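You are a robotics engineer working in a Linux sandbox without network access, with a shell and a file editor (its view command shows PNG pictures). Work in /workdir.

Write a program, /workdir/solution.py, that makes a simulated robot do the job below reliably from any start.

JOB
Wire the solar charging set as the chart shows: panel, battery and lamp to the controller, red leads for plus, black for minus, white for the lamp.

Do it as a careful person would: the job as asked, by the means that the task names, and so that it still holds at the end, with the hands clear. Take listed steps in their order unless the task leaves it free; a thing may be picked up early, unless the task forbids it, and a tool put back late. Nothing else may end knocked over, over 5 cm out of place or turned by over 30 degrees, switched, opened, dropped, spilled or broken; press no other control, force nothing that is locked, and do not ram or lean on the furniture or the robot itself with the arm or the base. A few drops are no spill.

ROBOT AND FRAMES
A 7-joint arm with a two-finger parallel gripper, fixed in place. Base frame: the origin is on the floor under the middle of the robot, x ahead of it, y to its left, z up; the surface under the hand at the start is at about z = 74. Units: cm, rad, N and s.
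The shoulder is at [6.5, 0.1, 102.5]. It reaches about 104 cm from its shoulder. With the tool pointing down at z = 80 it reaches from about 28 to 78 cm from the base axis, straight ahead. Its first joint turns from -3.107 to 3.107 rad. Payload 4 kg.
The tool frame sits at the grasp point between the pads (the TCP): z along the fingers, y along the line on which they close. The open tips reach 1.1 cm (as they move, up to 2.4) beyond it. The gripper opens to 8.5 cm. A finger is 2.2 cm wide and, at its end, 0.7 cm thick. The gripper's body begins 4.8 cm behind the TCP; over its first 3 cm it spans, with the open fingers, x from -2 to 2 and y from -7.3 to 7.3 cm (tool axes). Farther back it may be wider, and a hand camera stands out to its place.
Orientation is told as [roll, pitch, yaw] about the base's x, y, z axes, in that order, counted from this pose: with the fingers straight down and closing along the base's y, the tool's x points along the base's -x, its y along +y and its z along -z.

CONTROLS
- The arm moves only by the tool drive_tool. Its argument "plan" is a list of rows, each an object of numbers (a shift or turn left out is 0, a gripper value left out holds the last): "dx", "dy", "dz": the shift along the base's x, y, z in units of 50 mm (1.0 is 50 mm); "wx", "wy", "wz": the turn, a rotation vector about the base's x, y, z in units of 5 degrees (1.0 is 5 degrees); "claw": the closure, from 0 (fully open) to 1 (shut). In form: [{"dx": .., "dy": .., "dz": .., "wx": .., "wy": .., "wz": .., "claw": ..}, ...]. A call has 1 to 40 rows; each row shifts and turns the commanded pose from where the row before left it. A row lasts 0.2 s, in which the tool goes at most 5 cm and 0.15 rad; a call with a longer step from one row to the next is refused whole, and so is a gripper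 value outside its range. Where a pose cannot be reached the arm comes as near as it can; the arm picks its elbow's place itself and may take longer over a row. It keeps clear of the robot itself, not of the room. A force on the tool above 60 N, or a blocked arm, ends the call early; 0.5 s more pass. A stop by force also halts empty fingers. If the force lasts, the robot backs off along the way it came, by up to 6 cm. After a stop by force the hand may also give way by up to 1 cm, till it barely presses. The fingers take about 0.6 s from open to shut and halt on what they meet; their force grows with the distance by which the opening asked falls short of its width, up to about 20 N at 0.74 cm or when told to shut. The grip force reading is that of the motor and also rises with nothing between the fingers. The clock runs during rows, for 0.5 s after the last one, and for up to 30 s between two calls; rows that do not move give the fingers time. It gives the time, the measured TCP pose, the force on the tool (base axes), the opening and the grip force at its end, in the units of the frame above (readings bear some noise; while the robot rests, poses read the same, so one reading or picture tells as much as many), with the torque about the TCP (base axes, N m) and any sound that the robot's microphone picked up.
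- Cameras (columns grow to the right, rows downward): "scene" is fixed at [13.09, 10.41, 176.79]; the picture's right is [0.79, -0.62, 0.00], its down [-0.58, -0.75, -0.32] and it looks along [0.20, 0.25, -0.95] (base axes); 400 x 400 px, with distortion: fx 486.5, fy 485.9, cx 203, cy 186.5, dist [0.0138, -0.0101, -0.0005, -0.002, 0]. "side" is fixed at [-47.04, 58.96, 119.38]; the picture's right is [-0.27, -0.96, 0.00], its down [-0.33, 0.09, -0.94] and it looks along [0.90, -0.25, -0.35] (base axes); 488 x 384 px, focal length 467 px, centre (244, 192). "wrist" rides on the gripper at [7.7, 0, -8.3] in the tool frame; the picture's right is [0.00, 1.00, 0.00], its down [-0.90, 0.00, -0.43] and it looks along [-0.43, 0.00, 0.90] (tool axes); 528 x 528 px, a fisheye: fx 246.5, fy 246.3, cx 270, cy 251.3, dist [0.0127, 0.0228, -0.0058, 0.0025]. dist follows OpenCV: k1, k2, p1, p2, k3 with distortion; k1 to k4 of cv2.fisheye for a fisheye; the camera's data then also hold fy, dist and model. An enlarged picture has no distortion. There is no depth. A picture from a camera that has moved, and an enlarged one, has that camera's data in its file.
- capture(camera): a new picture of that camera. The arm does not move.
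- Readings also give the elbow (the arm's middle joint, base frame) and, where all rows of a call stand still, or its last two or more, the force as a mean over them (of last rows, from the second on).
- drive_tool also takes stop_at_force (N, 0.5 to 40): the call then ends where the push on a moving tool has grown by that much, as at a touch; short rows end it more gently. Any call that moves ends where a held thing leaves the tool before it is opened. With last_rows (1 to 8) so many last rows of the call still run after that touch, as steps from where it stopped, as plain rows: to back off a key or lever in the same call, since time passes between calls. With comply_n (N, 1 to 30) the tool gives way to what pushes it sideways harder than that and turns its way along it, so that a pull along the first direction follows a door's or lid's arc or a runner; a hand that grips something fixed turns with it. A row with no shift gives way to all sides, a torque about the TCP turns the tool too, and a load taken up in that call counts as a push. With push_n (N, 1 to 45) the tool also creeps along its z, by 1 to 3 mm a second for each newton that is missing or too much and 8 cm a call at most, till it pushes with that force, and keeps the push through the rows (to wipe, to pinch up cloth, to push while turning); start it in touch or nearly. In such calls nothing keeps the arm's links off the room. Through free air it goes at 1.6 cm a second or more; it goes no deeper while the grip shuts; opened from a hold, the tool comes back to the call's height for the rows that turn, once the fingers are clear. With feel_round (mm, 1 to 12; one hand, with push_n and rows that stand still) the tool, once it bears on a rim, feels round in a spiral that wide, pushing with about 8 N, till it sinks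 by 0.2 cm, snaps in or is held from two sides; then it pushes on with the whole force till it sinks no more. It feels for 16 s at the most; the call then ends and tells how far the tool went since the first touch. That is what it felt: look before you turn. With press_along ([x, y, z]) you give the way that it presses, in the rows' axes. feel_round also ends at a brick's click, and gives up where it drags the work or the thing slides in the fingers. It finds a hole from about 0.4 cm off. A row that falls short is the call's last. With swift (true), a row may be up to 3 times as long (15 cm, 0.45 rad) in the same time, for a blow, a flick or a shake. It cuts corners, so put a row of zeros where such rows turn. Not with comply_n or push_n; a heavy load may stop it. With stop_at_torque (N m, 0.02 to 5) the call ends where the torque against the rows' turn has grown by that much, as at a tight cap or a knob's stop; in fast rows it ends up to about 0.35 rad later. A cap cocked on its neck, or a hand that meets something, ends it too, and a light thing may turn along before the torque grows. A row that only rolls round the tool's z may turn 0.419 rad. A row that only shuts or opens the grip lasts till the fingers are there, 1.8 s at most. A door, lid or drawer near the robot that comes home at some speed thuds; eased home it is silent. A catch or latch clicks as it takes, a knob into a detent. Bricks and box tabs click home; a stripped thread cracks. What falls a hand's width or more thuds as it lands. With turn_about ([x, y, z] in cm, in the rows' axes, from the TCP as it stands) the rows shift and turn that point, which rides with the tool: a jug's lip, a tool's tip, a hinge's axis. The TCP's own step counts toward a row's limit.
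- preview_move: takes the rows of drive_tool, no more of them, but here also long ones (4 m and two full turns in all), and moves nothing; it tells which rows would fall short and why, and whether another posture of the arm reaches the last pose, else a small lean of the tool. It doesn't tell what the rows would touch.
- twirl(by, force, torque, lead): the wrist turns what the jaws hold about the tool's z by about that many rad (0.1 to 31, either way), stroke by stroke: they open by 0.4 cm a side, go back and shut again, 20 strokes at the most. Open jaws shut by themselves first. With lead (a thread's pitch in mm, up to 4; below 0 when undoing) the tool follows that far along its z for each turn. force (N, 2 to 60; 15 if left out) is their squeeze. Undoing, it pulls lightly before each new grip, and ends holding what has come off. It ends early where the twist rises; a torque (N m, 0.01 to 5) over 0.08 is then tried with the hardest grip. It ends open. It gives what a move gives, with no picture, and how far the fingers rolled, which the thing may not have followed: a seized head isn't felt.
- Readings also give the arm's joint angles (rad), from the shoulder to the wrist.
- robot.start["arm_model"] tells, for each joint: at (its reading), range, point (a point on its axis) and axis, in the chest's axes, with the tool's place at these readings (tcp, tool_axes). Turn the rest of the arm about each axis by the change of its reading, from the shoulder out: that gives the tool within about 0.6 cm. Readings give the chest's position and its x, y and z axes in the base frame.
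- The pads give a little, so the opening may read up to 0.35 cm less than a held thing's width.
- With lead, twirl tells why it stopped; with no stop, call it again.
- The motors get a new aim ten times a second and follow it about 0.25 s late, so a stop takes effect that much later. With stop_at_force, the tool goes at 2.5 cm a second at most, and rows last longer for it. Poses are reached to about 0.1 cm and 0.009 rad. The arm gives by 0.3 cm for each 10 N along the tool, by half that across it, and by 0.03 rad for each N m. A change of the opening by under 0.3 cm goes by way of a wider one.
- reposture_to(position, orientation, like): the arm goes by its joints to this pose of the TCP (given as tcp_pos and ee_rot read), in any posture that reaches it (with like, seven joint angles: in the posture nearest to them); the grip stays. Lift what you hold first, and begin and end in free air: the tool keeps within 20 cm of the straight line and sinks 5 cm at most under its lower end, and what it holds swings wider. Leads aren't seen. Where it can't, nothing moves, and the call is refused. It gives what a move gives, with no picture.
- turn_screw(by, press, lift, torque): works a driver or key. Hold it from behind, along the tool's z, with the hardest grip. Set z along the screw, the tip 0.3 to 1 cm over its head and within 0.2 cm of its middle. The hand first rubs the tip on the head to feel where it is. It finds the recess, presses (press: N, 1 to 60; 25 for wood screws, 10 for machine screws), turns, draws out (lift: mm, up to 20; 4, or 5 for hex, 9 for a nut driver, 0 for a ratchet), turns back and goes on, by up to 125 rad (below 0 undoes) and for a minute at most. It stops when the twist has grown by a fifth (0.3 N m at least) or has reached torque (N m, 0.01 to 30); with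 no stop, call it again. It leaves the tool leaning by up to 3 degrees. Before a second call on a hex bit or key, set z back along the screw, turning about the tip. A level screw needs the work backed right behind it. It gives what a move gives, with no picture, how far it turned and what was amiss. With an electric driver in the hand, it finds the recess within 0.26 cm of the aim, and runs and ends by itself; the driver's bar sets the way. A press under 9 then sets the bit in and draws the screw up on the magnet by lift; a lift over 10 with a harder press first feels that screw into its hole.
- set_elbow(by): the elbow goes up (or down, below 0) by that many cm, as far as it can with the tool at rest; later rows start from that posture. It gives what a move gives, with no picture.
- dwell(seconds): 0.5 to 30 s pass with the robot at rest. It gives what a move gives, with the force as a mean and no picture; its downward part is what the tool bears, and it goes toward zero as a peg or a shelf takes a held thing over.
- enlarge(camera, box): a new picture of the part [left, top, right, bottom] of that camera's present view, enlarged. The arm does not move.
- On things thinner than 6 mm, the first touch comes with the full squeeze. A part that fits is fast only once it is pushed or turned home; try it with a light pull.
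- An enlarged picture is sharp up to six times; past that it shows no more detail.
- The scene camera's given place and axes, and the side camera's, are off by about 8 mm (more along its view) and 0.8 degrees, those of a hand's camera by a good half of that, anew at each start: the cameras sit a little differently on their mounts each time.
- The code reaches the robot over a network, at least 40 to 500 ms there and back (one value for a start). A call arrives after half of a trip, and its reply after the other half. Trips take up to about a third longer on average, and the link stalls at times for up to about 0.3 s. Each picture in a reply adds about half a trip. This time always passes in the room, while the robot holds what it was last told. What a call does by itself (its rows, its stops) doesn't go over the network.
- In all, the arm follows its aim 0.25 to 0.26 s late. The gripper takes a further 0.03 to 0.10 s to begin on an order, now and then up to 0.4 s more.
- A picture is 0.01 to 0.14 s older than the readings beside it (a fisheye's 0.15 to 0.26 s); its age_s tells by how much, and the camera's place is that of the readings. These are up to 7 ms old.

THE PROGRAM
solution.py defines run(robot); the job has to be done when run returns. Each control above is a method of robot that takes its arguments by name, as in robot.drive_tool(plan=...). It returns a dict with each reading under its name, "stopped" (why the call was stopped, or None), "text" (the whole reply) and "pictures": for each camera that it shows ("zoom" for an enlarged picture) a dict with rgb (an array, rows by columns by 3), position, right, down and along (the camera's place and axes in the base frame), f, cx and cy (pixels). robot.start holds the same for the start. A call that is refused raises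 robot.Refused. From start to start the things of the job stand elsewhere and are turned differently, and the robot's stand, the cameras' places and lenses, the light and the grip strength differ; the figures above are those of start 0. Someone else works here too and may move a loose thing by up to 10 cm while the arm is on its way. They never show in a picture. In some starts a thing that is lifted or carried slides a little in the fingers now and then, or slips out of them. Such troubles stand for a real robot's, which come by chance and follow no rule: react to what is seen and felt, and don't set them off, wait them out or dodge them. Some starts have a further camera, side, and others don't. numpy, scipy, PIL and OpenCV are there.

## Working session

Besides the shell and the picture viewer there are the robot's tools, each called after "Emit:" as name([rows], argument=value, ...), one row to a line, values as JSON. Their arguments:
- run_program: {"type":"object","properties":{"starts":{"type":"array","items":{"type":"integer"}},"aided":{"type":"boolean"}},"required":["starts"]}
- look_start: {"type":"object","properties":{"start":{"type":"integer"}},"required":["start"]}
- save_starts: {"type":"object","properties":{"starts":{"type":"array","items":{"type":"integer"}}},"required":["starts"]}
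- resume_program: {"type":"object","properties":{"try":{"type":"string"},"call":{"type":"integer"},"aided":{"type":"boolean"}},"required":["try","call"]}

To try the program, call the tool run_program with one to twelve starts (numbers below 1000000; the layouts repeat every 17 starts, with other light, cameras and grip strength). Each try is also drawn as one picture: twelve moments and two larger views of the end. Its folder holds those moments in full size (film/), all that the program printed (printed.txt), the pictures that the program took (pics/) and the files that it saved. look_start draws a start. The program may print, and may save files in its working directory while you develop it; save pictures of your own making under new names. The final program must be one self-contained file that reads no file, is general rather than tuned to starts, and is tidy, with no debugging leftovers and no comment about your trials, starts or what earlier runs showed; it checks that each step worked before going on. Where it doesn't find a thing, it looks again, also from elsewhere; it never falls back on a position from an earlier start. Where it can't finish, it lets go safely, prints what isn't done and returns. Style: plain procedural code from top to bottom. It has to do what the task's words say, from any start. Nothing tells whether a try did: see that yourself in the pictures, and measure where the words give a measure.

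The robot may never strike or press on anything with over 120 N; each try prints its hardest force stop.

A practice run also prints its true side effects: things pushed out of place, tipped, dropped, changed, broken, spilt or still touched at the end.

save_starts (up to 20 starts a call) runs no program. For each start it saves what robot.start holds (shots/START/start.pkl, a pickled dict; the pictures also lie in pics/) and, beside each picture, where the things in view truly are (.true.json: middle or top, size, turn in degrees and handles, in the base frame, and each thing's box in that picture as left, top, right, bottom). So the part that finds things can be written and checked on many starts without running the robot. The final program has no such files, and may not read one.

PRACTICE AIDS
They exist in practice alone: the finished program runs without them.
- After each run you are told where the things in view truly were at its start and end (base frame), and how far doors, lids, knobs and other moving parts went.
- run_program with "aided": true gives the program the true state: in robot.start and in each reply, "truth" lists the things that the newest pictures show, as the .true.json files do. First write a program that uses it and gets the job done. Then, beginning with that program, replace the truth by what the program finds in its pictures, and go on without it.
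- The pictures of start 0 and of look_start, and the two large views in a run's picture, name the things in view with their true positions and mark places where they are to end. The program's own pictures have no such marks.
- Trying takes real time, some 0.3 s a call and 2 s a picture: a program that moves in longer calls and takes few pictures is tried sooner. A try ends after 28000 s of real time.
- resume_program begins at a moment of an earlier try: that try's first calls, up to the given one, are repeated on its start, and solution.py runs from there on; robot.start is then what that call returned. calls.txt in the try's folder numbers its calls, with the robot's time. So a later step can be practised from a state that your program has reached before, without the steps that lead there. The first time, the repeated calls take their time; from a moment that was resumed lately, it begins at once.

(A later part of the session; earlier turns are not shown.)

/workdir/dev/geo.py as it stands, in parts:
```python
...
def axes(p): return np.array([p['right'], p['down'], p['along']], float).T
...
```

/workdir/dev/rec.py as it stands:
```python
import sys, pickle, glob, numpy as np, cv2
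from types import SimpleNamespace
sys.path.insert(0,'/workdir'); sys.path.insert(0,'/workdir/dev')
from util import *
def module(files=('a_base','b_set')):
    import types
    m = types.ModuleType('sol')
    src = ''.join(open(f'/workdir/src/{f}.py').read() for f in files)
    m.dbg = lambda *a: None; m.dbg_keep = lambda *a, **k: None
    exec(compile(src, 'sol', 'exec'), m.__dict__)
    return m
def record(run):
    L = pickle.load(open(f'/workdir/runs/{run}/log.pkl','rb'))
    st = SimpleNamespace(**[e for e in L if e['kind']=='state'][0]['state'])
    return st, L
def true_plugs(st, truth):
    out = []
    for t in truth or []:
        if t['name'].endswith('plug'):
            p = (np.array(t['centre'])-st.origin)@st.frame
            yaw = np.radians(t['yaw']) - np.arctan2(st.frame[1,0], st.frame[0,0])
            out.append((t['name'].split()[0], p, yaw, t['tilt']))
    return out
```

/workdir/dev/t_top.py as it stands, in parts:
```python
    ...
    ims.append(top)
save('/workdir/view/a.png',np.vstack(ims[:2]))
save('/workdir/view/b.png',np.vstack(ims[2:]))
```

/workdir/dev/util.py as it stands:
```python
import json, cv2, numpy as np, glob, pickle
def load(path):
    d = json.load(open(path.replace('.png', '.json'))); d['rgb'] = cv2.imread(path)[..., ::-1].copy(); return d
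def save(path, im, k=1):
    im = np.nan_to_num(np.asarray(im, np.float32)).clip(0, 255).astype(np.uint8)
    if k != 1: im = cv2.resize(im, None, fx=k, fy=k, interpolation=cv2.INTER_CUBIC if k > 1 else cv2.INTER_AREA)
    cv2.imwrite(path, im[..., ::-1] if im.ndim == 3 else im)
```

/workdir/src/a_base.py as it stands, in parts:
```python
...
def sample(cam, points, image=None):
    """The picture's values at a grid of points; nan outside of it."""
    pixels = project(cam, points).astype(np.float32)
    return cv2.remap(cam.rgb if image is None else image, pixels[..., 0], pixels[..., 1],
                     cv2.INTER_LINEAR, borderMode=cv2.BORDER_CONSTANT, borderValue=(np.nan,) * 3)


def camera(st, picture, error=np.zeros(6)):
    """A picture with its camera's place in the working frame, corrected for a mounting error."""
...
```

```bash
cd /workdir; sed -n '28,110p' runs/010_start0/dbg.txt | cut -c1-190
```

```text
touch 2.7096149400969693 opening 1.21
grip barrel in tool [-0.39 -0.01  2.24] model [-0.36 -0.    2.35] yaw -7
  t=76 [-22.25  -5.05   6.44] yaw -0 err [0.13 0.01 0.03] F [-0.   0.3 -0. ] 1.21 {}  [] [1.8, 0.9, 0.7, 1.6, 2.5, -0.7, -0.1]
  t=77 [-22.38  -5.05   6.4 ] yaw -0 err [0.12 0.02 0.03] F [ 0.2 -0.3 -0.4] 1.21 {}  [] [1.8, 0.9, 0.7, 1.6, 2.5, -0.7, -0.1]
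front barrel in tool [-0.39 -0.02  2.16] model [-0.36 -0.    2.35] yaw 0
  t=81 [-22.49  -3.63   6.27] yaw -0 err [ 0.02 -1.56 -0.1 ] F [ 1.3  0.2 -1.4] 1.21 {'stop_at_force': 8} stopped in row 14: the force on the tool changed by as much as was asked; the comman
  t=86 [-22.44  -2.07   6.42] yaw -0 err [0. 0. 0.] F [ 1.4 -6.7  1.5] 1.21 push stopped in row 3: it sank and bears again, or is held from two sides; the commanded pose i ['the tool went si
home barrel in tool [-0.3   0.01  2.2 ] model [-0.36 -0.    2.35] yaw 0
  t=89 [-22.44  -2.09   6.41] yaw -0 err [ 0.01  0.28 -0.01] F [-1.3  5.3 -1.6] 1.21 {}  [] [1.7, 0.9, 0.7, 1.4, 2.5, -0.8, -0.1]
depths 0.2278549880821329 1.63075117155822 1.6266022669692062 [-1.31421099  5.28940918 -1.65      ]
  t=90 [-22.44  -2.09   6.42] yaw -0 err [-0.    0.04  0.  ] F [-0.2  2.1  1.7] 1.21 {}  [] [1.7, 0.9, 0.7, 1.4, 2.5, -0.8, -0.1]
  t=92 [-22.47  -2.15   6.34] yaw -0 err [-0.02 -0.03 -0.08] F [-0.2  0.7  0.4] 2.37 {'claw': 0.7176470588235294}  [] [1.7, 0.9, 0.7, 1.4, 2.5, -0.8, -0.1]
  t=93 [-22.59  -3.4   13.43] yaw -0 err [-0.06  0.07  0.14] F [ 0.1 -0.1  0.4] 2.37 {}  [] [1.8, 0.8, 0.8, 1.4, 2.6, -1.0, -0.2]
  t=97 [  3.94 -11.13  32.69] yaw 0 err [-0.03  0.01  0.02] F [ 0.1 -0.2  0.7] 2.37 {}  [] [1.3, 0.5, 0.8, 1.2, 2.8, -1.7, 0.2]
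plugs [([-15.2, -8.7, 0.7], -29), ([23.9, -5.4, 0.7], -17), ([30.3, -7.6, 0.7], -18)]
  t=99 [  3.92 -11.13  32.68] yaw 0 err [-0.04  0.01  0.01] F [0.  0.3 0.2] 2.71 {'claw': 0.6823529411764706}  [] [1.3, 0.5, 0.8, 1.2, 2.8, -1.7, 0.2]
  t=103 [-15.51  -9.31   8.72] yaw -29 err [0.09 0.13 0.02] F [-0.1  0.4 -0.2] 2.71 {}  [] [1.9, 0.8, 0.9, 1.7, 2.5, -0.7, -0.6]
  t=105 [-15.64  -9.34   4.76] yaw -29 err [-0.05  0.1   0.06] F [-0.1  0.1 -0.1] 2.71 {}  [] [1.9, 0.9, 0.8, 1.7, 2.5, -0.7, -0.5]
  t=106 [-15.62  -9.45   4.7 ] yaw -29 err [-0.08  0.09  0.06] F [ 0.1 -0.4 -0. ] 2.71 {}  [] [1.9, 0.9, 0.8, 1.7, 2.5, -0.7, -0.5]
  t=110 [-15.71  -9.41   2.72] yaw -29 err [-0.16  0.13  0.68] F [-0.1 -0.3  0.5] 2.71 {'stop_at_force': 3} stopped in row 12: the force on the tool changed by as much as was asked; the comm
  t=111 [-15.68  -9.49   2.91] yaw -29 err [ 0.03 -0.08  0.04] F [ 0.1 -0.1 -0.1] 2.71 {}  [] [1.9, 0.9, 0.8, 1.8, 2.5, -0.6, -0.5]
  t=112 [-15.69  -9.48   2.88] yaw -29 err [ 0.01 -0.07  0.01] F [-0.1  0.2  0.3] 1.19 {'claw': 1.0}  [] [1.9, 0.9, 0.8, 1.8, 2.5, -0.6, -0.5]
touch 2.7196149400969603 opening 1.19
grip barrel in tool [-0.35  0.03  2.23] model [-0.26 -0.    2.43] yaw -29
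  t=118 [-10.43  -5.08   6.44] yaw -0 err [-0.03 -0.11 -0.04] F [ 0.5  0.1 -0.4] 1.19 {}  [] [1.6, 0.8, 0.6, 1.8, 2.5, -0.5, 0.1]
  t=119 [-10.31  -4.97   6.42] yaw -0 err [ 0.06 -0.11 -0.1 ] F [ 0.3  0.1 -0.6] 1.19 {}  [] [1.6, 0.8, 0.6, 1.8, 2.5, -0.5, 0.1]
  t=120 [-10.43  -4.97   6.55] yaw -0 err [ 0.02 -0.11 -0.03] F [-0.2 -0.4 -0.1] 1.19 {}  [] [1.6, 0.8, 0.6, 1.8, 2.5, -0.5, 0.1]
  t=122 [-10.31  -4.96   6.55] yaw -0 err [ 0.11 -0.1   0.05] F [-0.  0. -0.] 1.19 {}  [] [1.6, 0.8, 0.6, 1.8, 2.5, -0.5, 0.1]
front barrel in tool [-0.33 -0.04  2.3 ] model [-0.26 -0.    2.43] yaw -1
  t=127 [-10.43  -2.67   6.41] yaw -0 err [-0.01 -0.81 -0.09] F [-1.5  0.1 -0.9] 1.19 {'stop_at_force': 8} stopped in row 18: the force on the tool changed by as much as was asked; the comma
  t=128 [-10.42  -2.23   6.47] yaw 0 err [0. 0. 0.] F [-2.1 -7.7  1. ] 1.19 push  ['heard: snap'] [1.5, 0.8, 0.6, 1.7, 2.5, -0.6, 0.1]
home barrel in tool [-0.32 -0.02  2.3 ] model [-0.26 -0.    2.43] yaw 0
  t=131 [-10.42  -2.24   6.45] yaw 0 err [ 0.01  0.29 -0.02] F [-2.6 -6.1  1.2] 1.19 {}  [] [1.5, 0.8, 0.6, 1.7, 2.5, -0.6, 0.1]
depths 1.0794373900620367 1.5109830201715246 1.5224539668704014 [-2.63160104 -6.10890137  1.15      ]
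  t=132 [-10.42  -2.23   6.45] yaw 0 err [-0.    0.05 -0.02] F [-2.3 -9.8  2.8] 1.19 {}  [] [1.5, 0.8, 0.6, 1.7, 2.5, -0.6, 0.1]
  t=134 [-10.42  -2.22   6.46] yaw 0 err [ 0.01  0.06 -0.01] F [-0.2 -0.2 -0. ] 2.41 {'claw': 0.7176470588235294}  [] [1.5, 0.8, 0.6, 1.7, 2.5, -0.6, 0.1]
  t=136 [-10.26  -3.51  13.3 ] yaw 0 err [0.15 0.5  0.05] F [ 0.1 -0.1  0.4] 2.41 {}  [] [1.6, 0.7, 0.7, 1.7, 2.6, -0.7, 0.1]
  t=139 [  4.06 -11.01  32.82] yaw -0 err [0.1  0.14 0.15] F [ 0.1 -0.3  0.6] 2.41 {}  [] [1.3, 0.5, 0.8, 1.2, 2.8, -1.7, 0.2]
plugs [([-3.5, -8.5, 0.7], -11), ([3.2, -9.8, 0.7], -11), ([12.2, -10.1, 0.7], 14), ([18.6, -8.5, 0.7], 10)]
  t=142 [  4.06 -11.01  32.8 ] yaw -0 err [0.1  0.14 0.13] F [-0.   0.   0.2] 2.72 {'claw': 0.6823529411764706}  [] [1.3, 0.5, 0.8, 1.2, 2.8, -1.7, 0.2]
  t=144 [  3.   -10.58   8.69] yaw -11 err [-0.   -0.02 -0.01] F [-0.1  0.2 -0.5] 2.72 {}  [] [1.4, 0.6, 0.6, 2.1, 2.5, -0.4, 0.3]
  t=147 [  3.14 -10.67   4.58] yaw -11 err [ 0.13 -0.11 -0.12] F [ 0.1  0.5 -0.2] 2.72 {}  [] [1.3, 0.6, 0.4, 2.1, 2.4, -0.2, 0.4]
  t=148 [  2.95 -10.44   4.76] yaw -11 err [ 0.07  0.01 -0.06] F [ 0.   0.2 -0. ] 2.72 {}  [] [1.3, 0.6, 0.4, 2.1, 2.4, -0.3, 0.4]
  t=149 [  2.95 -10.44   4.76] yaw -11 err [ 0.02  0.13 -0.  ] F [-0.   0.  -0.4] 2.72 {}  [] [1.3, 0.6, 0.4, 2.1, 2.4, -0.3, 0.4]
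  t=151 [  3.   -10.6    4.74] yaw -11 err [0.01 0.1  0.04] F [-0.2 -0.  -0.1] 2.72 {}  [] [1.3, 0.6, 0.4, 2.1, 2.4, -0.2, 0.4]
  t=154 [  2.99 -10.63   2.69] yaw -11 err [-0.    0.07  0.59] F [ 0.5 -0.5 -0.1] 2.72 {'stop_at_force': 3} stopped in row 12: the force on the tool changed by as much as was asked; the comm
  t=156 [  3.04 -10.6    2.82] yaw -11 err [ 0.05  0.02 -0.02] F [-0.  -0.2  0.4] 2.72 {}  [] [1.2, 0.7, 0.4, 2.1, 2.4, -0.2, 0.4]
  t=157 [  3.05 -10.61   2.8 ] yaw -11 err [ 0.06  0.01 -0.04] F [ 0.1  0.  -0. ] 1.26 {'claw': 1.0}  [] [1.2, 0.7, 0.4, 2.1, 2.4, -0.2, 0.4]
touch 2.689614940096959 opening 1.26
grip barrel in tool [-0.28  0.05  2.14] model [-0.22  0.    2.35] yaw -11
  t=162 [-6.78 -4.89  6.36] yaw -0 err [ 0.02  0.02 -0.06] F [-0.   0.2 -0.7] 1.26 {}  [] [1.5, 0.7, 0.6, 1.8, 2.5, -0.5, 0.2]
  t=164 [-6.79 -4.87  6.48] yaw -0 err [ 0.03  0.06 -0.  ] F [ 0.2 -0.1 -0.1] 1.26 {}  [] [1.5, 0.7, 0.6, 1.8, 2.5, -0.5, 0.2]
  t=165 [-6.86 -4.92  6.46] yaw -0 err [-0.03  0.06  0.04] F [-0.3 -0.1  0. ] 1.26 {}  [] [1.5, 0.7, 0.6, 1.8, 2.5, -0.5, 0.2]
  t=167 [-6.78 -4.9   6.34] yaw -0 err [-0.01  0.08 -0.04] F [ 0.  -0.1 -0.1] 1.26 {}  [] [1.5, 0.7, 0.6, 1.8, 2.5, -0.5, 0.2]
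front barrel in tool [-0.29 -0.04  2.17] model [-0.22  0.    2.35] yaw 0
  t=172 [-6.8  -2.63  6.4 ] yaw -0 err [-0.03 -0.65  0.02] F [-0.7 -1.7 -0.5] 1.26 {'stop_at_force': 8} stopped in row 19: the force on the tool changed by as much as was asked; the commande
  t=173 [-6.81 -2.51  6.3 ] yaw 0 err [0. 0. 0.] F [ 0.8 -9.9  2.6] 1.26 push  [] [1.5, 0.8, 0.6, 1.7, 2.5, -0.6, 0.2]
home barrel in tool [-0.27 -0.    2.21] model [-0.22  0.    2.35] yaw 0
  t=176 [-6.8  -2.48  6.31] yaw 0 err [0.01 0.32 0.01] F [-0.2 -7.3  1.2] 1.26 {}  [] [1.4, 0.8, 0.6, 1.7, 2.5, -0.6, 0.2]
depths 1.0787278053081528 1.1651529289640443 1.1977180313326765 [-0.19231304 -7.31851868  1.23      ]
  t=177 [-6.81 -2.34  6.31] yaw 0 err [0.   0.22 0.01] F [  0.2 -10.2   2.8] 1.26 {}  [] [1.4, 0.8, 0.6, 1.7, 2.5, -0.6, 0.2]
  t=179 [-6.81 -2.32  6.32] yaw 0 err [0.   0.23 0.02] F [ 0.3 -0.2 -0. ] 2.41 {'claw': 0.7176470588235294}  [] [1.4, 0.8, 0.6, 1.7, 2.5, -0.6, 0.2]
  t=181 [-6.94 -3.43 13.14] yaw 0 err [-0.11  0.82  0.05] F [ 0.2 -0.4  0.7] 2.41 {}  [] [1.5, 0.7, 0.7, 1.7, 2.6, -0.7, 0.2]
  t=184 [  3.93 -11.27  32.66] yaw -0 err [-0.04 -0.12 -0.01] F [ 0.1 -0.3  0.4] 2.41 {}  [] [1.3, 0.5, 0.8, 1.3, 2.8, -1.6, 0.2]
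plugs [([-4.7, -6.8, 0.7], -41), ([12.2, -10.1, 0.7], 14), ([18.6, -8.5, 0.7], 10)]
  t=186 [  3.92 -11.28  32.65] yaw -0 err [-0.04 -0.13 -0.02] F [-0.1  0.  -0.2] 2.71 {'claw': 0.6823529411764706}  [] [1.3, 0.5, 0.8, 1.3, 2.8, -1.6, 0.2]
  t=189 [-5.11 -7.59  8.63] yaw -41 err [ 0.09 -0.13 -0.07] F [ 0.   0.1 -0.2] 2.71 {}  [] [1.7, 0.8, 0.9, 1.8, 2.5, -0.7, -0.6]
  t=191 [-5.13 -7.7   4.71] yaw -41 err [ 0.07 -0.24  0.01] F [0.  0.3 0.3] 2.71 {}  [] [1.7, 0.9, 0.8, 1.8, 2.5, -0.6, -0.5]
  t=192 [-5.19 -7.36  4.7 ] yaw -41 err [ 0.07 -0.14  0.01] F [ 0.2 -1.1  0.8] 2.67 {}  [] [1.7, 0.9, 0.8, 1.8, 2.5, -0.6, -0.5]
  t=194 [-5.18 -7.39  4.71] yaw -41 err [ 0.08 -0.07  0.02] F [ 0.3 -1.   0.1] 2.67 {}  [] [1.7, 0.9, 0.8, 1.8, 2.5, -0.6, -0.5]
  t=195 [-5.18 -7.39  4.71] yaw -41 err [ 0.1  -0.    0.03] F [ 0.4 -1.1  0. ] 2.67 {}  [] [1.7, 0.9, 0.8, 1.8, 2.5, -0.6, -0.5]
  t=198 [-5.18 -7.41  3.77] yaw -41 err [ 0.09 -0.02  1.69] F [0.4 1.4 2.8] 2.71 {'stop_at_force': 3} stopped in row 8: the force on the tool changed by as much as was asked; the commanded p
  t=199 [-5.17 -7.57  3.9 ] yaw -41 err [ 0.01 -0.16 -0.02] F [0.  0.1 1.2] 2.71 {}  [] [1.7, 0.9, 0.8, 1.8, 2.5, -0.6, -0.5]
  t=200 [-5.11 -7.48  3.89] yaw -41 err [ 0.08 -0.06 -0.03] F [-0.3  0.4  1.2] 0.0 {'claw': 1.0}  [] [1.7, 0.9, 0.8, 1.8, 2.5, -0.6, -0.5]
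touch 3.7696149400969716 opening 0.0
  t=202 [-5.11 -7.49  3.89] yaw -41 err [ 0.08 -0.08 -0.03] F [ 0.1 -0.4  0.3] 2.67 {'claw': 0.6823529411764706}  [] [1.7, 0.9, 0.8, 1.8, 2.5, -0.6, -0.5]
  t=204 [-5.19 -7.51  9.89] yaw -41 err [-0.   -0.1  -0.03] F [ 0.1 -0.1  1. ] 2.67 {}  [] [1.8, 0.8, 0.9, 1.8, 2.6, -0.7, -0.6]
  t=207 [  3.96 -11.33  32.76] yaw 0 err [-0.   -0.18  0.09] F [ 0.2 -0.2  0.8] 2.67 {}  [] [1.3, 0.5, 0.8, 1.2, 2.8, -1.7, 0.2]
plugs [([-4.8, -4.0, 0.7], -32), ([12.2, -10.1, 0.7], 14), ([18.6, -8.5, 0.7], 10)]
  t=209 [  3.96 -11.33  32.74] yaw 0 err [-0.   -0.18  0.07] F [-0.  -0.1 -0. ] 2.67 {'claw': 0.6823529411764706}  [] [1.3, 0.5, 0.8, 1.2, 2.8, -1.7, 0.2]
  t=212 [-5.22 -4.71  8.54] yaw -32 err [ 0.03 -0.03 -0.16] F [-0.3  0.2 -0.3] 2.67 {}  [] [1.7, 0.8, 0.8, 1.7, 2.5, -0.7, -0.4]
  t=214 [-5.86 -4.02  5.62] yaw -32 err [-0.61  0.65  0.92] F [-6.3  4.1 17.4] 3.42 {}  [] [1.6, 0.8, 0.8, 1.7, 2.5, -0.6, -0.3]
  t=216 [-4.53 -5.41  3.75] yaw -32 err [ 0.12 -0.09 -0.03] F [ 0.6 -1.1  2.2] 2.62 {}  [] [1.6, 0.9, 0.7, 1.8, 2.5, -0.6, -0.3]
```

View /workdir/runs/010_start3/film.png

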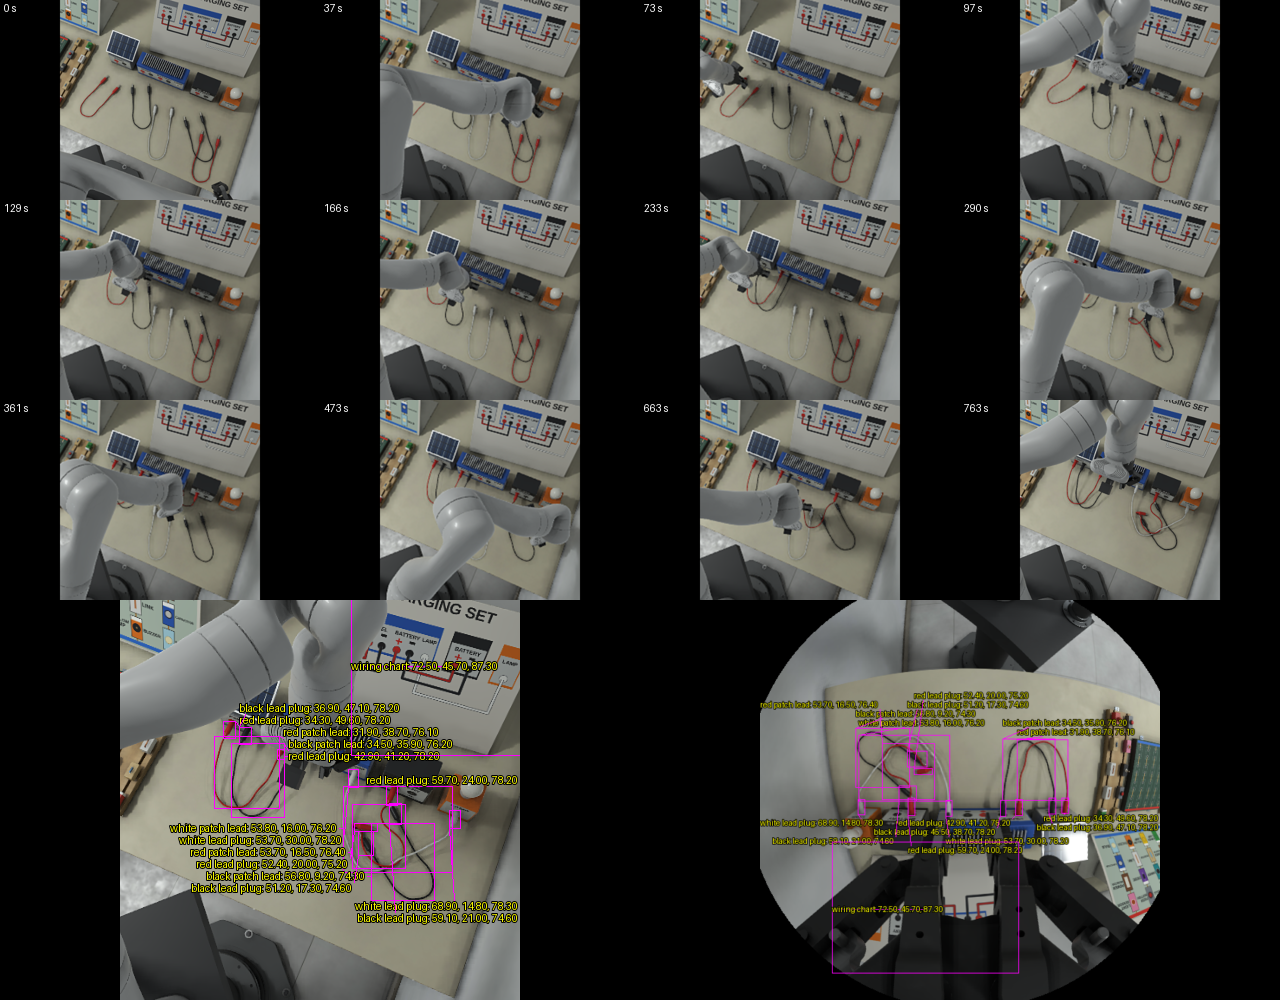

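```bash
cd /workdir && cat > dev/t_over.py <<'E'
from rec import *
S = module()
def tops(run, cell=0.12, x0=-32, x1=40, y1=-35):
    st, L = record(run)
    xs, ys = np.arange(x0,x1,cell), np.arange(3,y1,-cell)
    G = np.stack(np.broadcast_arrays(xs[None,:], ys[:,None], 0.5),-1)
    O=[e for e in L if e['kind']=='over']; ims=[]
    for a,b in zip(O[::2],O[1::2]):
        A,B=(S.sample(S.camera(st,e['pic'],st.cam_error),G) for e in (a,b))
        im=np.where(((G[...,:1]<4)&np.isfinite(A))|np.isnan(B),A,B)
        im=np.nan_to_num(im).clip(0,255).astype(np.uint8)
        cv2.putText(im,str(len(ims)),(3,im.shape[0]-5),0,0.6,(255,255,0),2)
        ims.append(im)
    return ims
def grid(ims,cols):
    ims=list(ims)+[ims[0]*0]*(-len(ims)%cols)
    return np.vstack([np.hstack(ims[i:i+cols]) for i in range(0,len(ims),cols)])
if __name__=='__main__':
    ims=tops(sys.argv[1], cell=float(sys.argv[2]))
    idx=[int(v) for v in sys.argv[4:]] or range(len(ims))
    print(len(ims))
    save('/workdir/view/a.png',grid([ims[i] for i in idx],int(sys.argv[3])))
E
cd dev && python3 t_over.py 010_start3 0.15 3 1 2 3 4 5 6 7 8 9 10 11 12 13 16 18
```

```text
20
```

View /workdir/view/a.png

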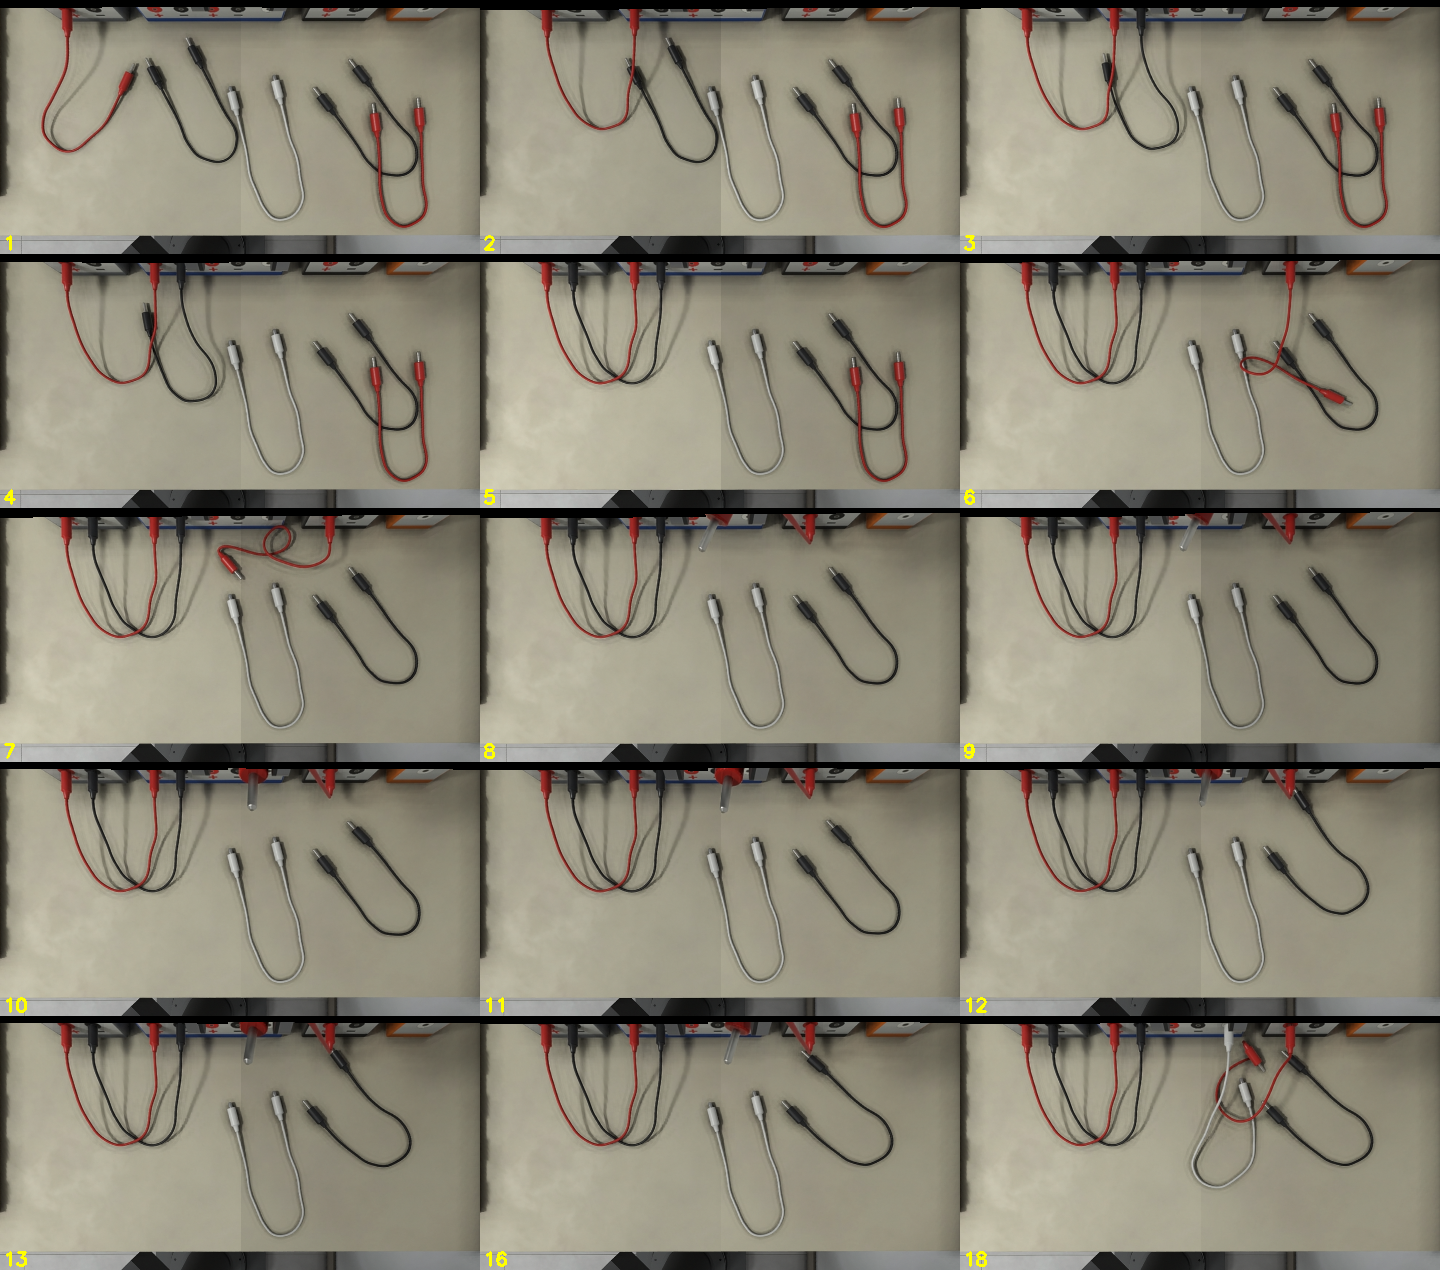

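```bash
cd /workdir && nproc; for s in 0 3; do grep -n -E "heard|push|stop_at_force': 8|depths|barrel in" runs/010_start$s/dbg.txt | cut -c1-200 | sed -e 's/stopped in row [0-9]*: the force on the tool changed.*\[\]/STOP/' -e 's/\[[-0-9., ]*\]$//' | grep -v -E "grip barrel|home barrel" ; done | head -90
```

```text
2
32:front barrel in tool [-0.39 -0.02  2.16] model [-0.36 -0.    2.35] yaw 0
33:  t=81 [-22.49  -3.63   6.27] yaw -0 err [ 0.02 -1.56 -0.1 ] F [ 1.3  0.2 -1.4] 1.21 {'stop_at_force': 8} stopped in row 14: the force on the tool changed by as much as was asked; the commanded po 
34:  t=86 [-22.44  -2.07   6.42] yaw -0 err [0. 0. 0.] F [ 1.4 -6.7  1.5] 1.21 push stopped in row 3: it sank and bears again, or is held from two sides; the commanded pose i ['the tool went since the
37:depths 0.2278549880821329 1.63075117155822 1.6266022669692062 
56:front barrel in tool [-0.33 -0.04  2.3 ] model [-0.26 -0.    2.43] yaw -1
57:  t=127 [-10.43  -2.67   6.41] yaw -0 err [-0.01 -0.81 -0.09] F [-1.5  0.1 -0.9] 1.19 {'stop_at_force': 8} stopped in row 18: the force on the tool changed by as much as was asked; the commanded po
58:  t=128 [-10.42  -2.23   6.47] yaw 0 err [0. 0. 0.] F [-2.1 -7.7  1. ] 1.19 push  ['heard: snap'] 
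61:depths 1.0794373900620367 1.5109830201715246 1.5224539668704014 
82:front barrel in tool [-0.29 -0.04  2.17] model [-0.22  0.    2.35] yaw 0
83:  t=172 [-6.8  -2.63  6.4 ] yaw -0 err [-0.03 -0.65  0.02] F [-0.7 -1.7 -0.5] 1.26 {'stop_at_force': 8} STOP
84:  t=173 [-6.81 -2.51  6.3 ] yaw 0 err [0. 0. 0.] F [ 0.8 -9.9  2.6] 1.26 push  [] 
87:depths 1.0787278053081528 1.1651529289640443 1.1977180313326765 
145:  t=271 [-4.89 -4.79  4.45] yaw -32 err [ 0.15 -0.32 -0.14] F [ 4.9 -6.1  2. ] 2.63 {'claw': 0.6823529411764706}  ['heard: snap'] 
164:front barrel in tool [-0.3  -0.05  2.15] model [-0.24  0.    2.34] yaw 0
165:  t=310 [13.57 -2.64  6.38] yaw -0 err [-0.03 -0.76 -0.05] F [ 0.6 -0.1 -0.6] 1.21 {'stop_at_force': 8} stopped in row 18: the force on the tool changed by as much as was asked; the commanded po [
166:  t=311 [13.55 -2.3   6.29] yaw -0 err [0. 0. 0.] F [ 1.4 -9.4  2.6] 1.21 push  [] 
168:  t=314 [13.58 -2.28  6.31] yaw -0 err [0.03 0.33 0.02] F [ 2.1 -4.4  0. ] 1.21 {}  ['heard: snap'] 
169:depths 1.0706012882844453 1.3940026246110502 1.4222530151245676 
188:front barrel in tool [-0.13  0.01  2.38] model [-0.06 -0.    2.41] yaw -2
189:  t=352 [-2.67 -3.48  6.48] yaw -0 err [-0.   -1.75  0.03] F [ 0.1 -0.3  0.2] 1.19 {'stop_at_force': 8} stopped in row 13: the force on the tool changed by as much as was asked; the commanded po [
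190:  t=356 [-2.63 -1.96  6.53] yaw -0 err [0. 0. 0.] F [ 0.2 -6.8  1.9] 1.19 push stopped in row 3: it sank and bears again, or is held from two sides; the commanded pose i ['the tool went since the 
193:depths 0.1223452934884322 1.5473451725602243 1.5407979182622022 
34:front barrel in tool [-0.26 -0.    2.31] model [-0.21 -0.    2.39] yaw 0
35:  t=84 [-19.7   -2.75   6.31] yaw 0 err [-0.14 -0.95 -0.06] F [ 0.1 -0.3 -0.2] 1.24 {'stop_at_force': 8} stopped in row 19: the force on the tool changed by as much as was asked; the commanded po [
36:  t=86 [-19.7   -2.58   6.29] yaw 0 err [0. 0. 0.] F [  0.  -10.1   2.4] 1.24 push  [] 
39:depths 0.9650411075852641 1.0981789160861593 1.1990707048368594 
59:front barrel in tool [-0.07  0.01  2.32] model [-0.14 -0.    2.4 ] yaw 0
60:  t=129 [-7.71 -2.58  6.52] yaw -0 err [-0.11 -0.71  0.  ] F [-0.6  1.3 -0.6] 1.21 {'stop_at_force': 8} STOP
61:  t=130 [-7.73 -2.12  6.51] yaw 0 err [0. 0. 0.] F [-0.  -7.6  3.6] 1.21 push  ['heard: snap'] 
64:depths 1.0554467475348357 1.4965823360851438 1.503375015220474 
83:front barrel in tool [-0.36  0.02  2.21] model [-0.26  0.    2.31] yaw 0
84:  t=171 [-4.09 -2.8   6.35] yaw 0 err [-0.08 -0.7  -0.01] F [-0.2 -0.1 -1. ] 1.24 {'stop_at_force': 8} STOP 
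85:  t=172 [-4.12 -2.29  6.35] yaw 0 err [0. 0. 0.] F [-1.5 -7.9  1.6] 1.24 push  ['heard: snap'] 
88:depths 0.922257777843198 1.435864926359955 1.4402404285875927 
121:front barrel in tool [-0.35  0.03  2.58] model [-0.06  0.    2.62] yaw 1
122:  t=237 [-16.12  -2.96   6.61] yaw -0 err [-0.02 -1.23 -0.07] F [-0.   0.7 -0.3] 1.18 {'stop_at_force': 8} stopped in row 16: the force on the tool changed by as much as was asked; the commanded p
123:  t=239 [-16.15  -2.74   6.53] yaw -0 err [0. 0. 0.] F [  0.4 -10.6   1.8] 1.18 push  [] 
126:depths 0.6532594099728978 0.824175902656891 0.8898258679436931 
146:front barrel in tool [-0.22  0.01  2.19] model [-0.25 -0.    2.29] yaw 0
147:  t=283 [16.25 -2.62  6.33] yaw -0 err [-0.02 -0.59  0.  ] F [ 0.8  0.4 -1.3] 1.24 {'stop_at_force': 8} stopped in row 19: the force on the tool changed by as much as was asked; the commanded po [
148:  t=284 [16.27 -2.2   6.33] yaw -0 err [0. 0. 0.] F [-0.9 -7.6  1.5] 1.24 push  ['heard: snap'] 
151:depths 1.084770135201982 1.5090381428036157 1.5063130732075367 
172:front barrel in tool [-0.21  0.04  2.31] model [-0.23 -0.    2.4 ] yaw -1
173:  t=331 [ 0.02 -4.39  6.41] yaw 0 err [-0.26 -2.37  0.02] F [-1.3 -4.9  0.5] 1.19 {'stop_at_force': 8} STOP
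174:  t=334 [-0.12 -4.09  6.33] yaw -0 err [0. 0. 0.] F [-1.4 -8.4  1. ] 1.19 push stopped in row 3: it sank and bears again, or is held from two sides; the commanded pose i ['the tool went since the 
177:depths -0.6158537953564366 -0.3604828407664898 -0.48774790271309715 
195:front barrel in tool [-0.3  -0.    2.21] model [-0.19  0.    2.33] yaw 1
196:  t=372 [ 0.03 -4.15  6.35] yaw 0 err [-0.05 -2.32  0.  ] F [-0.8 -5.1 -0.7] 1.21 {'stop_at_force': 8} STOP
197:  t=389 [-0.59 -3.82  6.28] yaw -0 err [0. 0. 0.] F [ 0.2 -8.1 -0.2] 1.21 push  ['the tool went since the first touch: [-0.23, 0.66, -0.05]'] 
200:depths -0.4371739998483786 -0.14170350795256265 -0.191505863717574 
219:front barrel in tool [ 4.74 -2.13  5.24] model [-0.01  0.    2.84] yaw 44
220:  t=431 [20.   -3.61  6.84] yaw 1 err [ 0.04 -1.88 -0.15] F [-0.4 -4.3  1. ] 1.21 {'stop_at_force': 8} STOP
221:  t=448 [19.82 -3.38  6.98] yaw -0 err [0. 0. 0.] F [-0.5 -8.1  0.4] 1.21 push  ['the tool went since the first touch: [-0.02, 0.26, 0.16]'] 
224:depths 0.00581030273921152 0.15995089997401885 0.054180964232513236 
258:front barrel in tool [0.08 0.11 2.68] model [ 0.04 -0.    2.76] yaw 6
259:  t=518 [19.87 -3.64  6.93] yaw 0 err [ 0.03 -1.88 -0.11] F [ 0.4 -2.6  0.5] 1.2 {'stop_at_force': 8} STOP 
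260:  t=536 [19.65 -3.4   7.25] yaw -0 err [0. 0. 0.] F [-0.2 -7.8  0.1] 1.2 push  ['the tool went since the first touch: [-0.07, 0.25, 0.31]'] 
263:depths -0.08845900116745159 0.13307087618654528 0.049853441307532616 
332:  t=666 [  4.05 -11.34  32.63] yaw -0 err [ 0.04 -0.05 -0.07] F [-0.3 -0.2  0.4] 2.67 {}  ['heard: thud'] 
349:front barrel in tool [-0.37 -0.01  2.2 ] model [-0.32 -0.    2.3 ] yaw 0
350:  t=698 [ 7.87 -2.85  6.36] yaw 0 err [-0.16 -1.31  0.12] F [-0.8  1.1 -0.9] 1.25 {'stop_at_force': 8} STOP
351:  t=705 [ 7.95 -2.26  6.38] yaw -0 err [0. 0. 0.] F [-1.6 -7.8  0.5] 1.25 push stopped in row 3: it sank and bears again, or is held from two sides; the commanded pose i ['the tool went since the 
354:depths 0.3637488806983879 0.8646391464920227 0.8639965802867347 
371:front barrel in tool [-0.15  0.02  2.25] model [-0.22  0.    2.32] yaw 0
372:  t=744 [29.28 -2.7   6.39] yaw 0 err [-0.07 -1.34 -0.02] F [ 0.  -0.8 -0.5] 1.2 {'stop_at_force': 8} STOP 
373:  t=750 [29.38 -2.15  6.45] yaw -0 err [0. 0. 0.] F [-2.3 -7.8  1.1] 1.2 push stopped in row 3: it sank and bears again, or is held from two sides; the commanded pose i ['the tool went since the f
376:depths 0.4156574175852397 0.9002352977105442 0.9000732640889809 
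```

```bash
cd /workdir/dev && cat > t_hand.py <<'E'
from rec import *
from t_over import grid
st,L=record(sys.argv[1])
kinds=sys.argv[2].split(',')
E=[e for e in L if e['kind'] in kinds]
print(len(E))
idx=[int(v) for v in sys.argv[5:]] or range(len(E))
ims=[]
for i in idx:
    e=E[i]; k=float(sys.argv[4]); im=cv2.resize(np.ascontiguousarray(e['pic']['rgb'][::-1,::-1]),None,fx=k,fy=k,interpolation=cv2.INTER_AREA)
    cv2.putText(im,f"{i} {e['kind']}",(3,15),0,0.5,(255,255,0),1); ims.append(im)
save('/workdir/view/a.png',grid(ims,int(sys.argv[3])))
E
python3 t_hand.py 010_start3 hover,grip,front,home 4 0.65 0 1 2 3 8 9 10 11 44 45 46 47
```

```text
51
```

View /workdir/view/a.png

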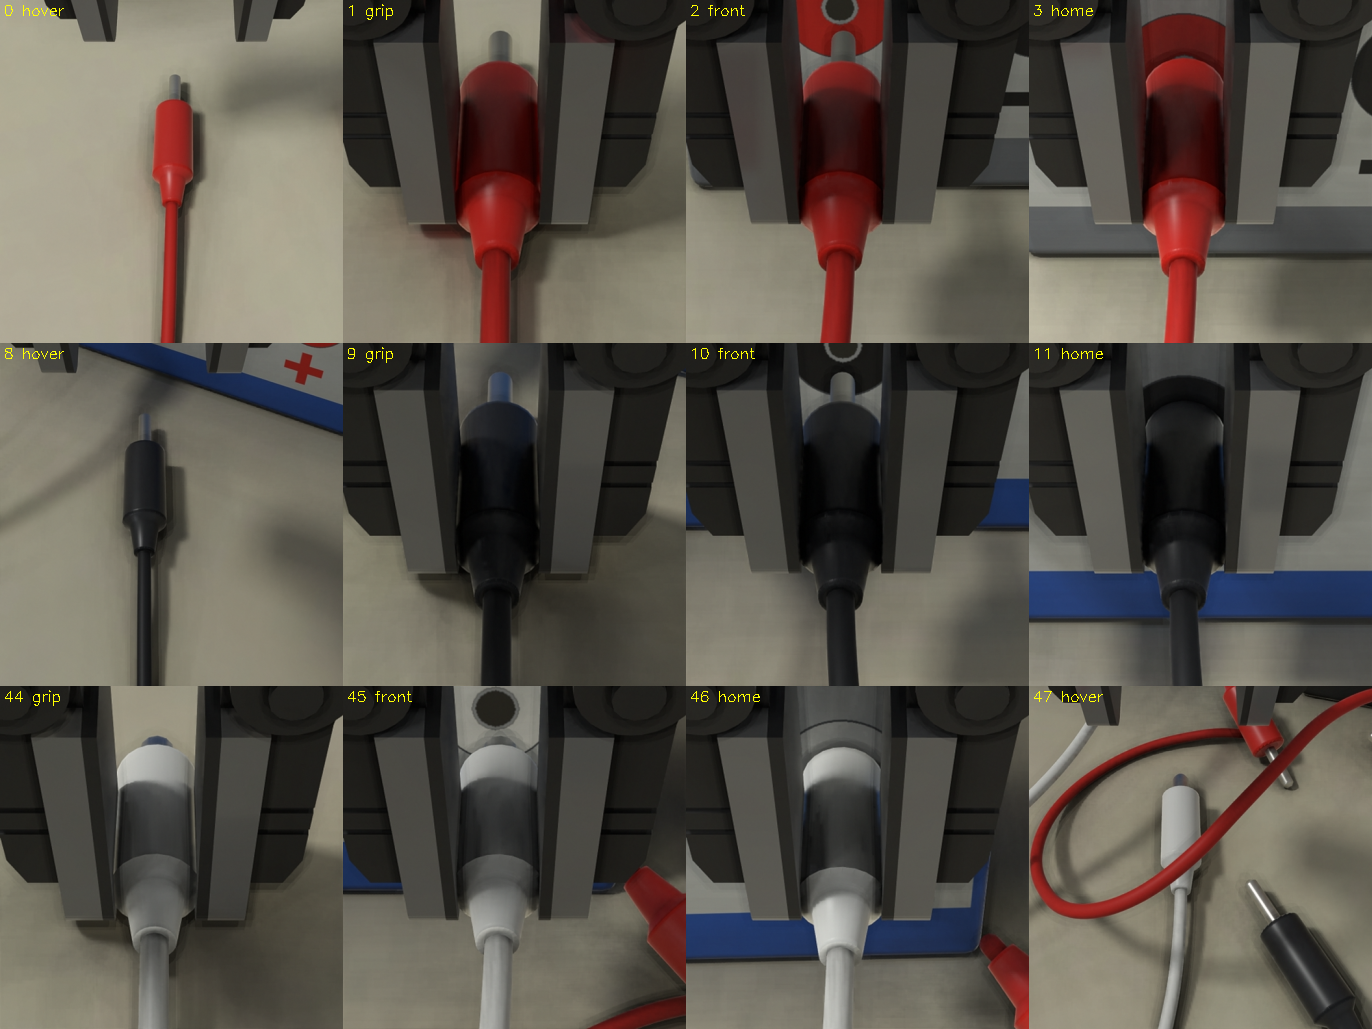

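```bash
cd /workdir && cat > src/c_leads.py <<'E'


# ------------------------------------------------------- finding the leads

def ramp(value, zero, one):
    return np.clip((value - zero) / (one - zero), 0, 1)


def colour_shares(image):
    """How red, black and white each cell of a top view is against the table round it (0 to 1)."""
    seen = np.isfinite(image[..., 0])
    nearest = ndimage.distance_transform_edt(~seen, return_distances=False, return_indices=True)
    image = cv2.GaussianBlur(image[tuple(nearest)], (0, 0), 0.6) + 4
    small = cv2.resize(image, None, fx=0.25, fy=0.25, interpolation=cv2.INTER_AREA)
    table = ndimage.median_filter(small, (19, 19, 1), mode="mirror")
    table = cv2.resize(cv2.GaussianBlur(table, (0, 0), 1.5), image.shape[1::-1])
    red, green, blue = np.log(image / table).transpose(2, 0, 1)
    cool = cv2.GaussianBlur(blue - (red + green) / 2, (0, 0), 0.8)
    reddish = ramp(red - green, 0.3, 0.8)
    shares = {"red": reddish,
              "black": ramp(1.5 * cool - green, 0.65, 1.15) * ramp(-green, 0.15, 0.4) * (1 - reddish),
              "white": ramp(blue + 1.5 * cool, 0.15, 0.4) * ramp(green, -0.45, -0.2) * (1 - reddish)}
    return {colour: (share * seen).astype(np.float32) for colour, share in shares.items()}


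def top_view(st, pictures, low, high):
    """Colour shares on a level grid between two corners, from pictures taken at one place."""
    xs, ys = (np.arange(low[i], high[i], CELL) for i in (0, 1))
    grid = np.stack(np.broadcast_arrays(xs[None, :], ys[:, None], 0.5), axis=-1)
    view = SimpleNamespace(corner=np.array([xs[0], ys[0]]), shares={})
    best = np.full(grid.shape[:2], -1.0)
    for picture in pictures:
        cam = camera(st, picture, st.cam_error)
        image = sample(cam, grid)
        image[ys > -0.8 + 0 * cam.pos[1]] = np.nan
        lines = grid - cam.pos
        central = np.isfinite(image[..., 0]) * (lines @ cam.axes[:, 2]) / np.linalg.norm(lines, axis=-1)
        for colour, share in colour_shares(image).items():
            view.shares[colour] = np.where(central > best, share, view.shares.get(colour, share))
        view.image = np.where((central > best)[..., None], image, getattr(view, "image", image))  #DBG
        best = np.maximum(best, central)
        view.eye = cam.pos
    return view
E
cat > dev/t_share.py <<'E'
from rec import *
from t_over import grid
S = module(('a_base','b_set','c_leads')); S.CELL=0.1
ims=[]
def show(v):
    a=np.nan_to_num(v.image).clip(0,255)[::-1]
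    b=np.stack([v.shares['red']+v.shares['white'],v.shares['white']+v.shares['black']*0.6,v.shares['white']+v.shares['black']],-1)[::-1]*255
    return [a,b]
for run,kind,idx in (('010_start3','over',(36,37)),('010_start0','over',(14,15)),('008_start5','zoom',(0,)),('008_start8','zoom',(0,))):
    st,L=record(run); E=[e for e in L if e['kind']==kind]
    v=S.top_view(st,[E[i]['pic'] for i in idx],(-32,-35),(40,0))
    ims+=show(v)
save('/workdir/view/a.png',grid(ims,2))
E
cd dev && python3 t_share.py
```

```text
(no output)
```

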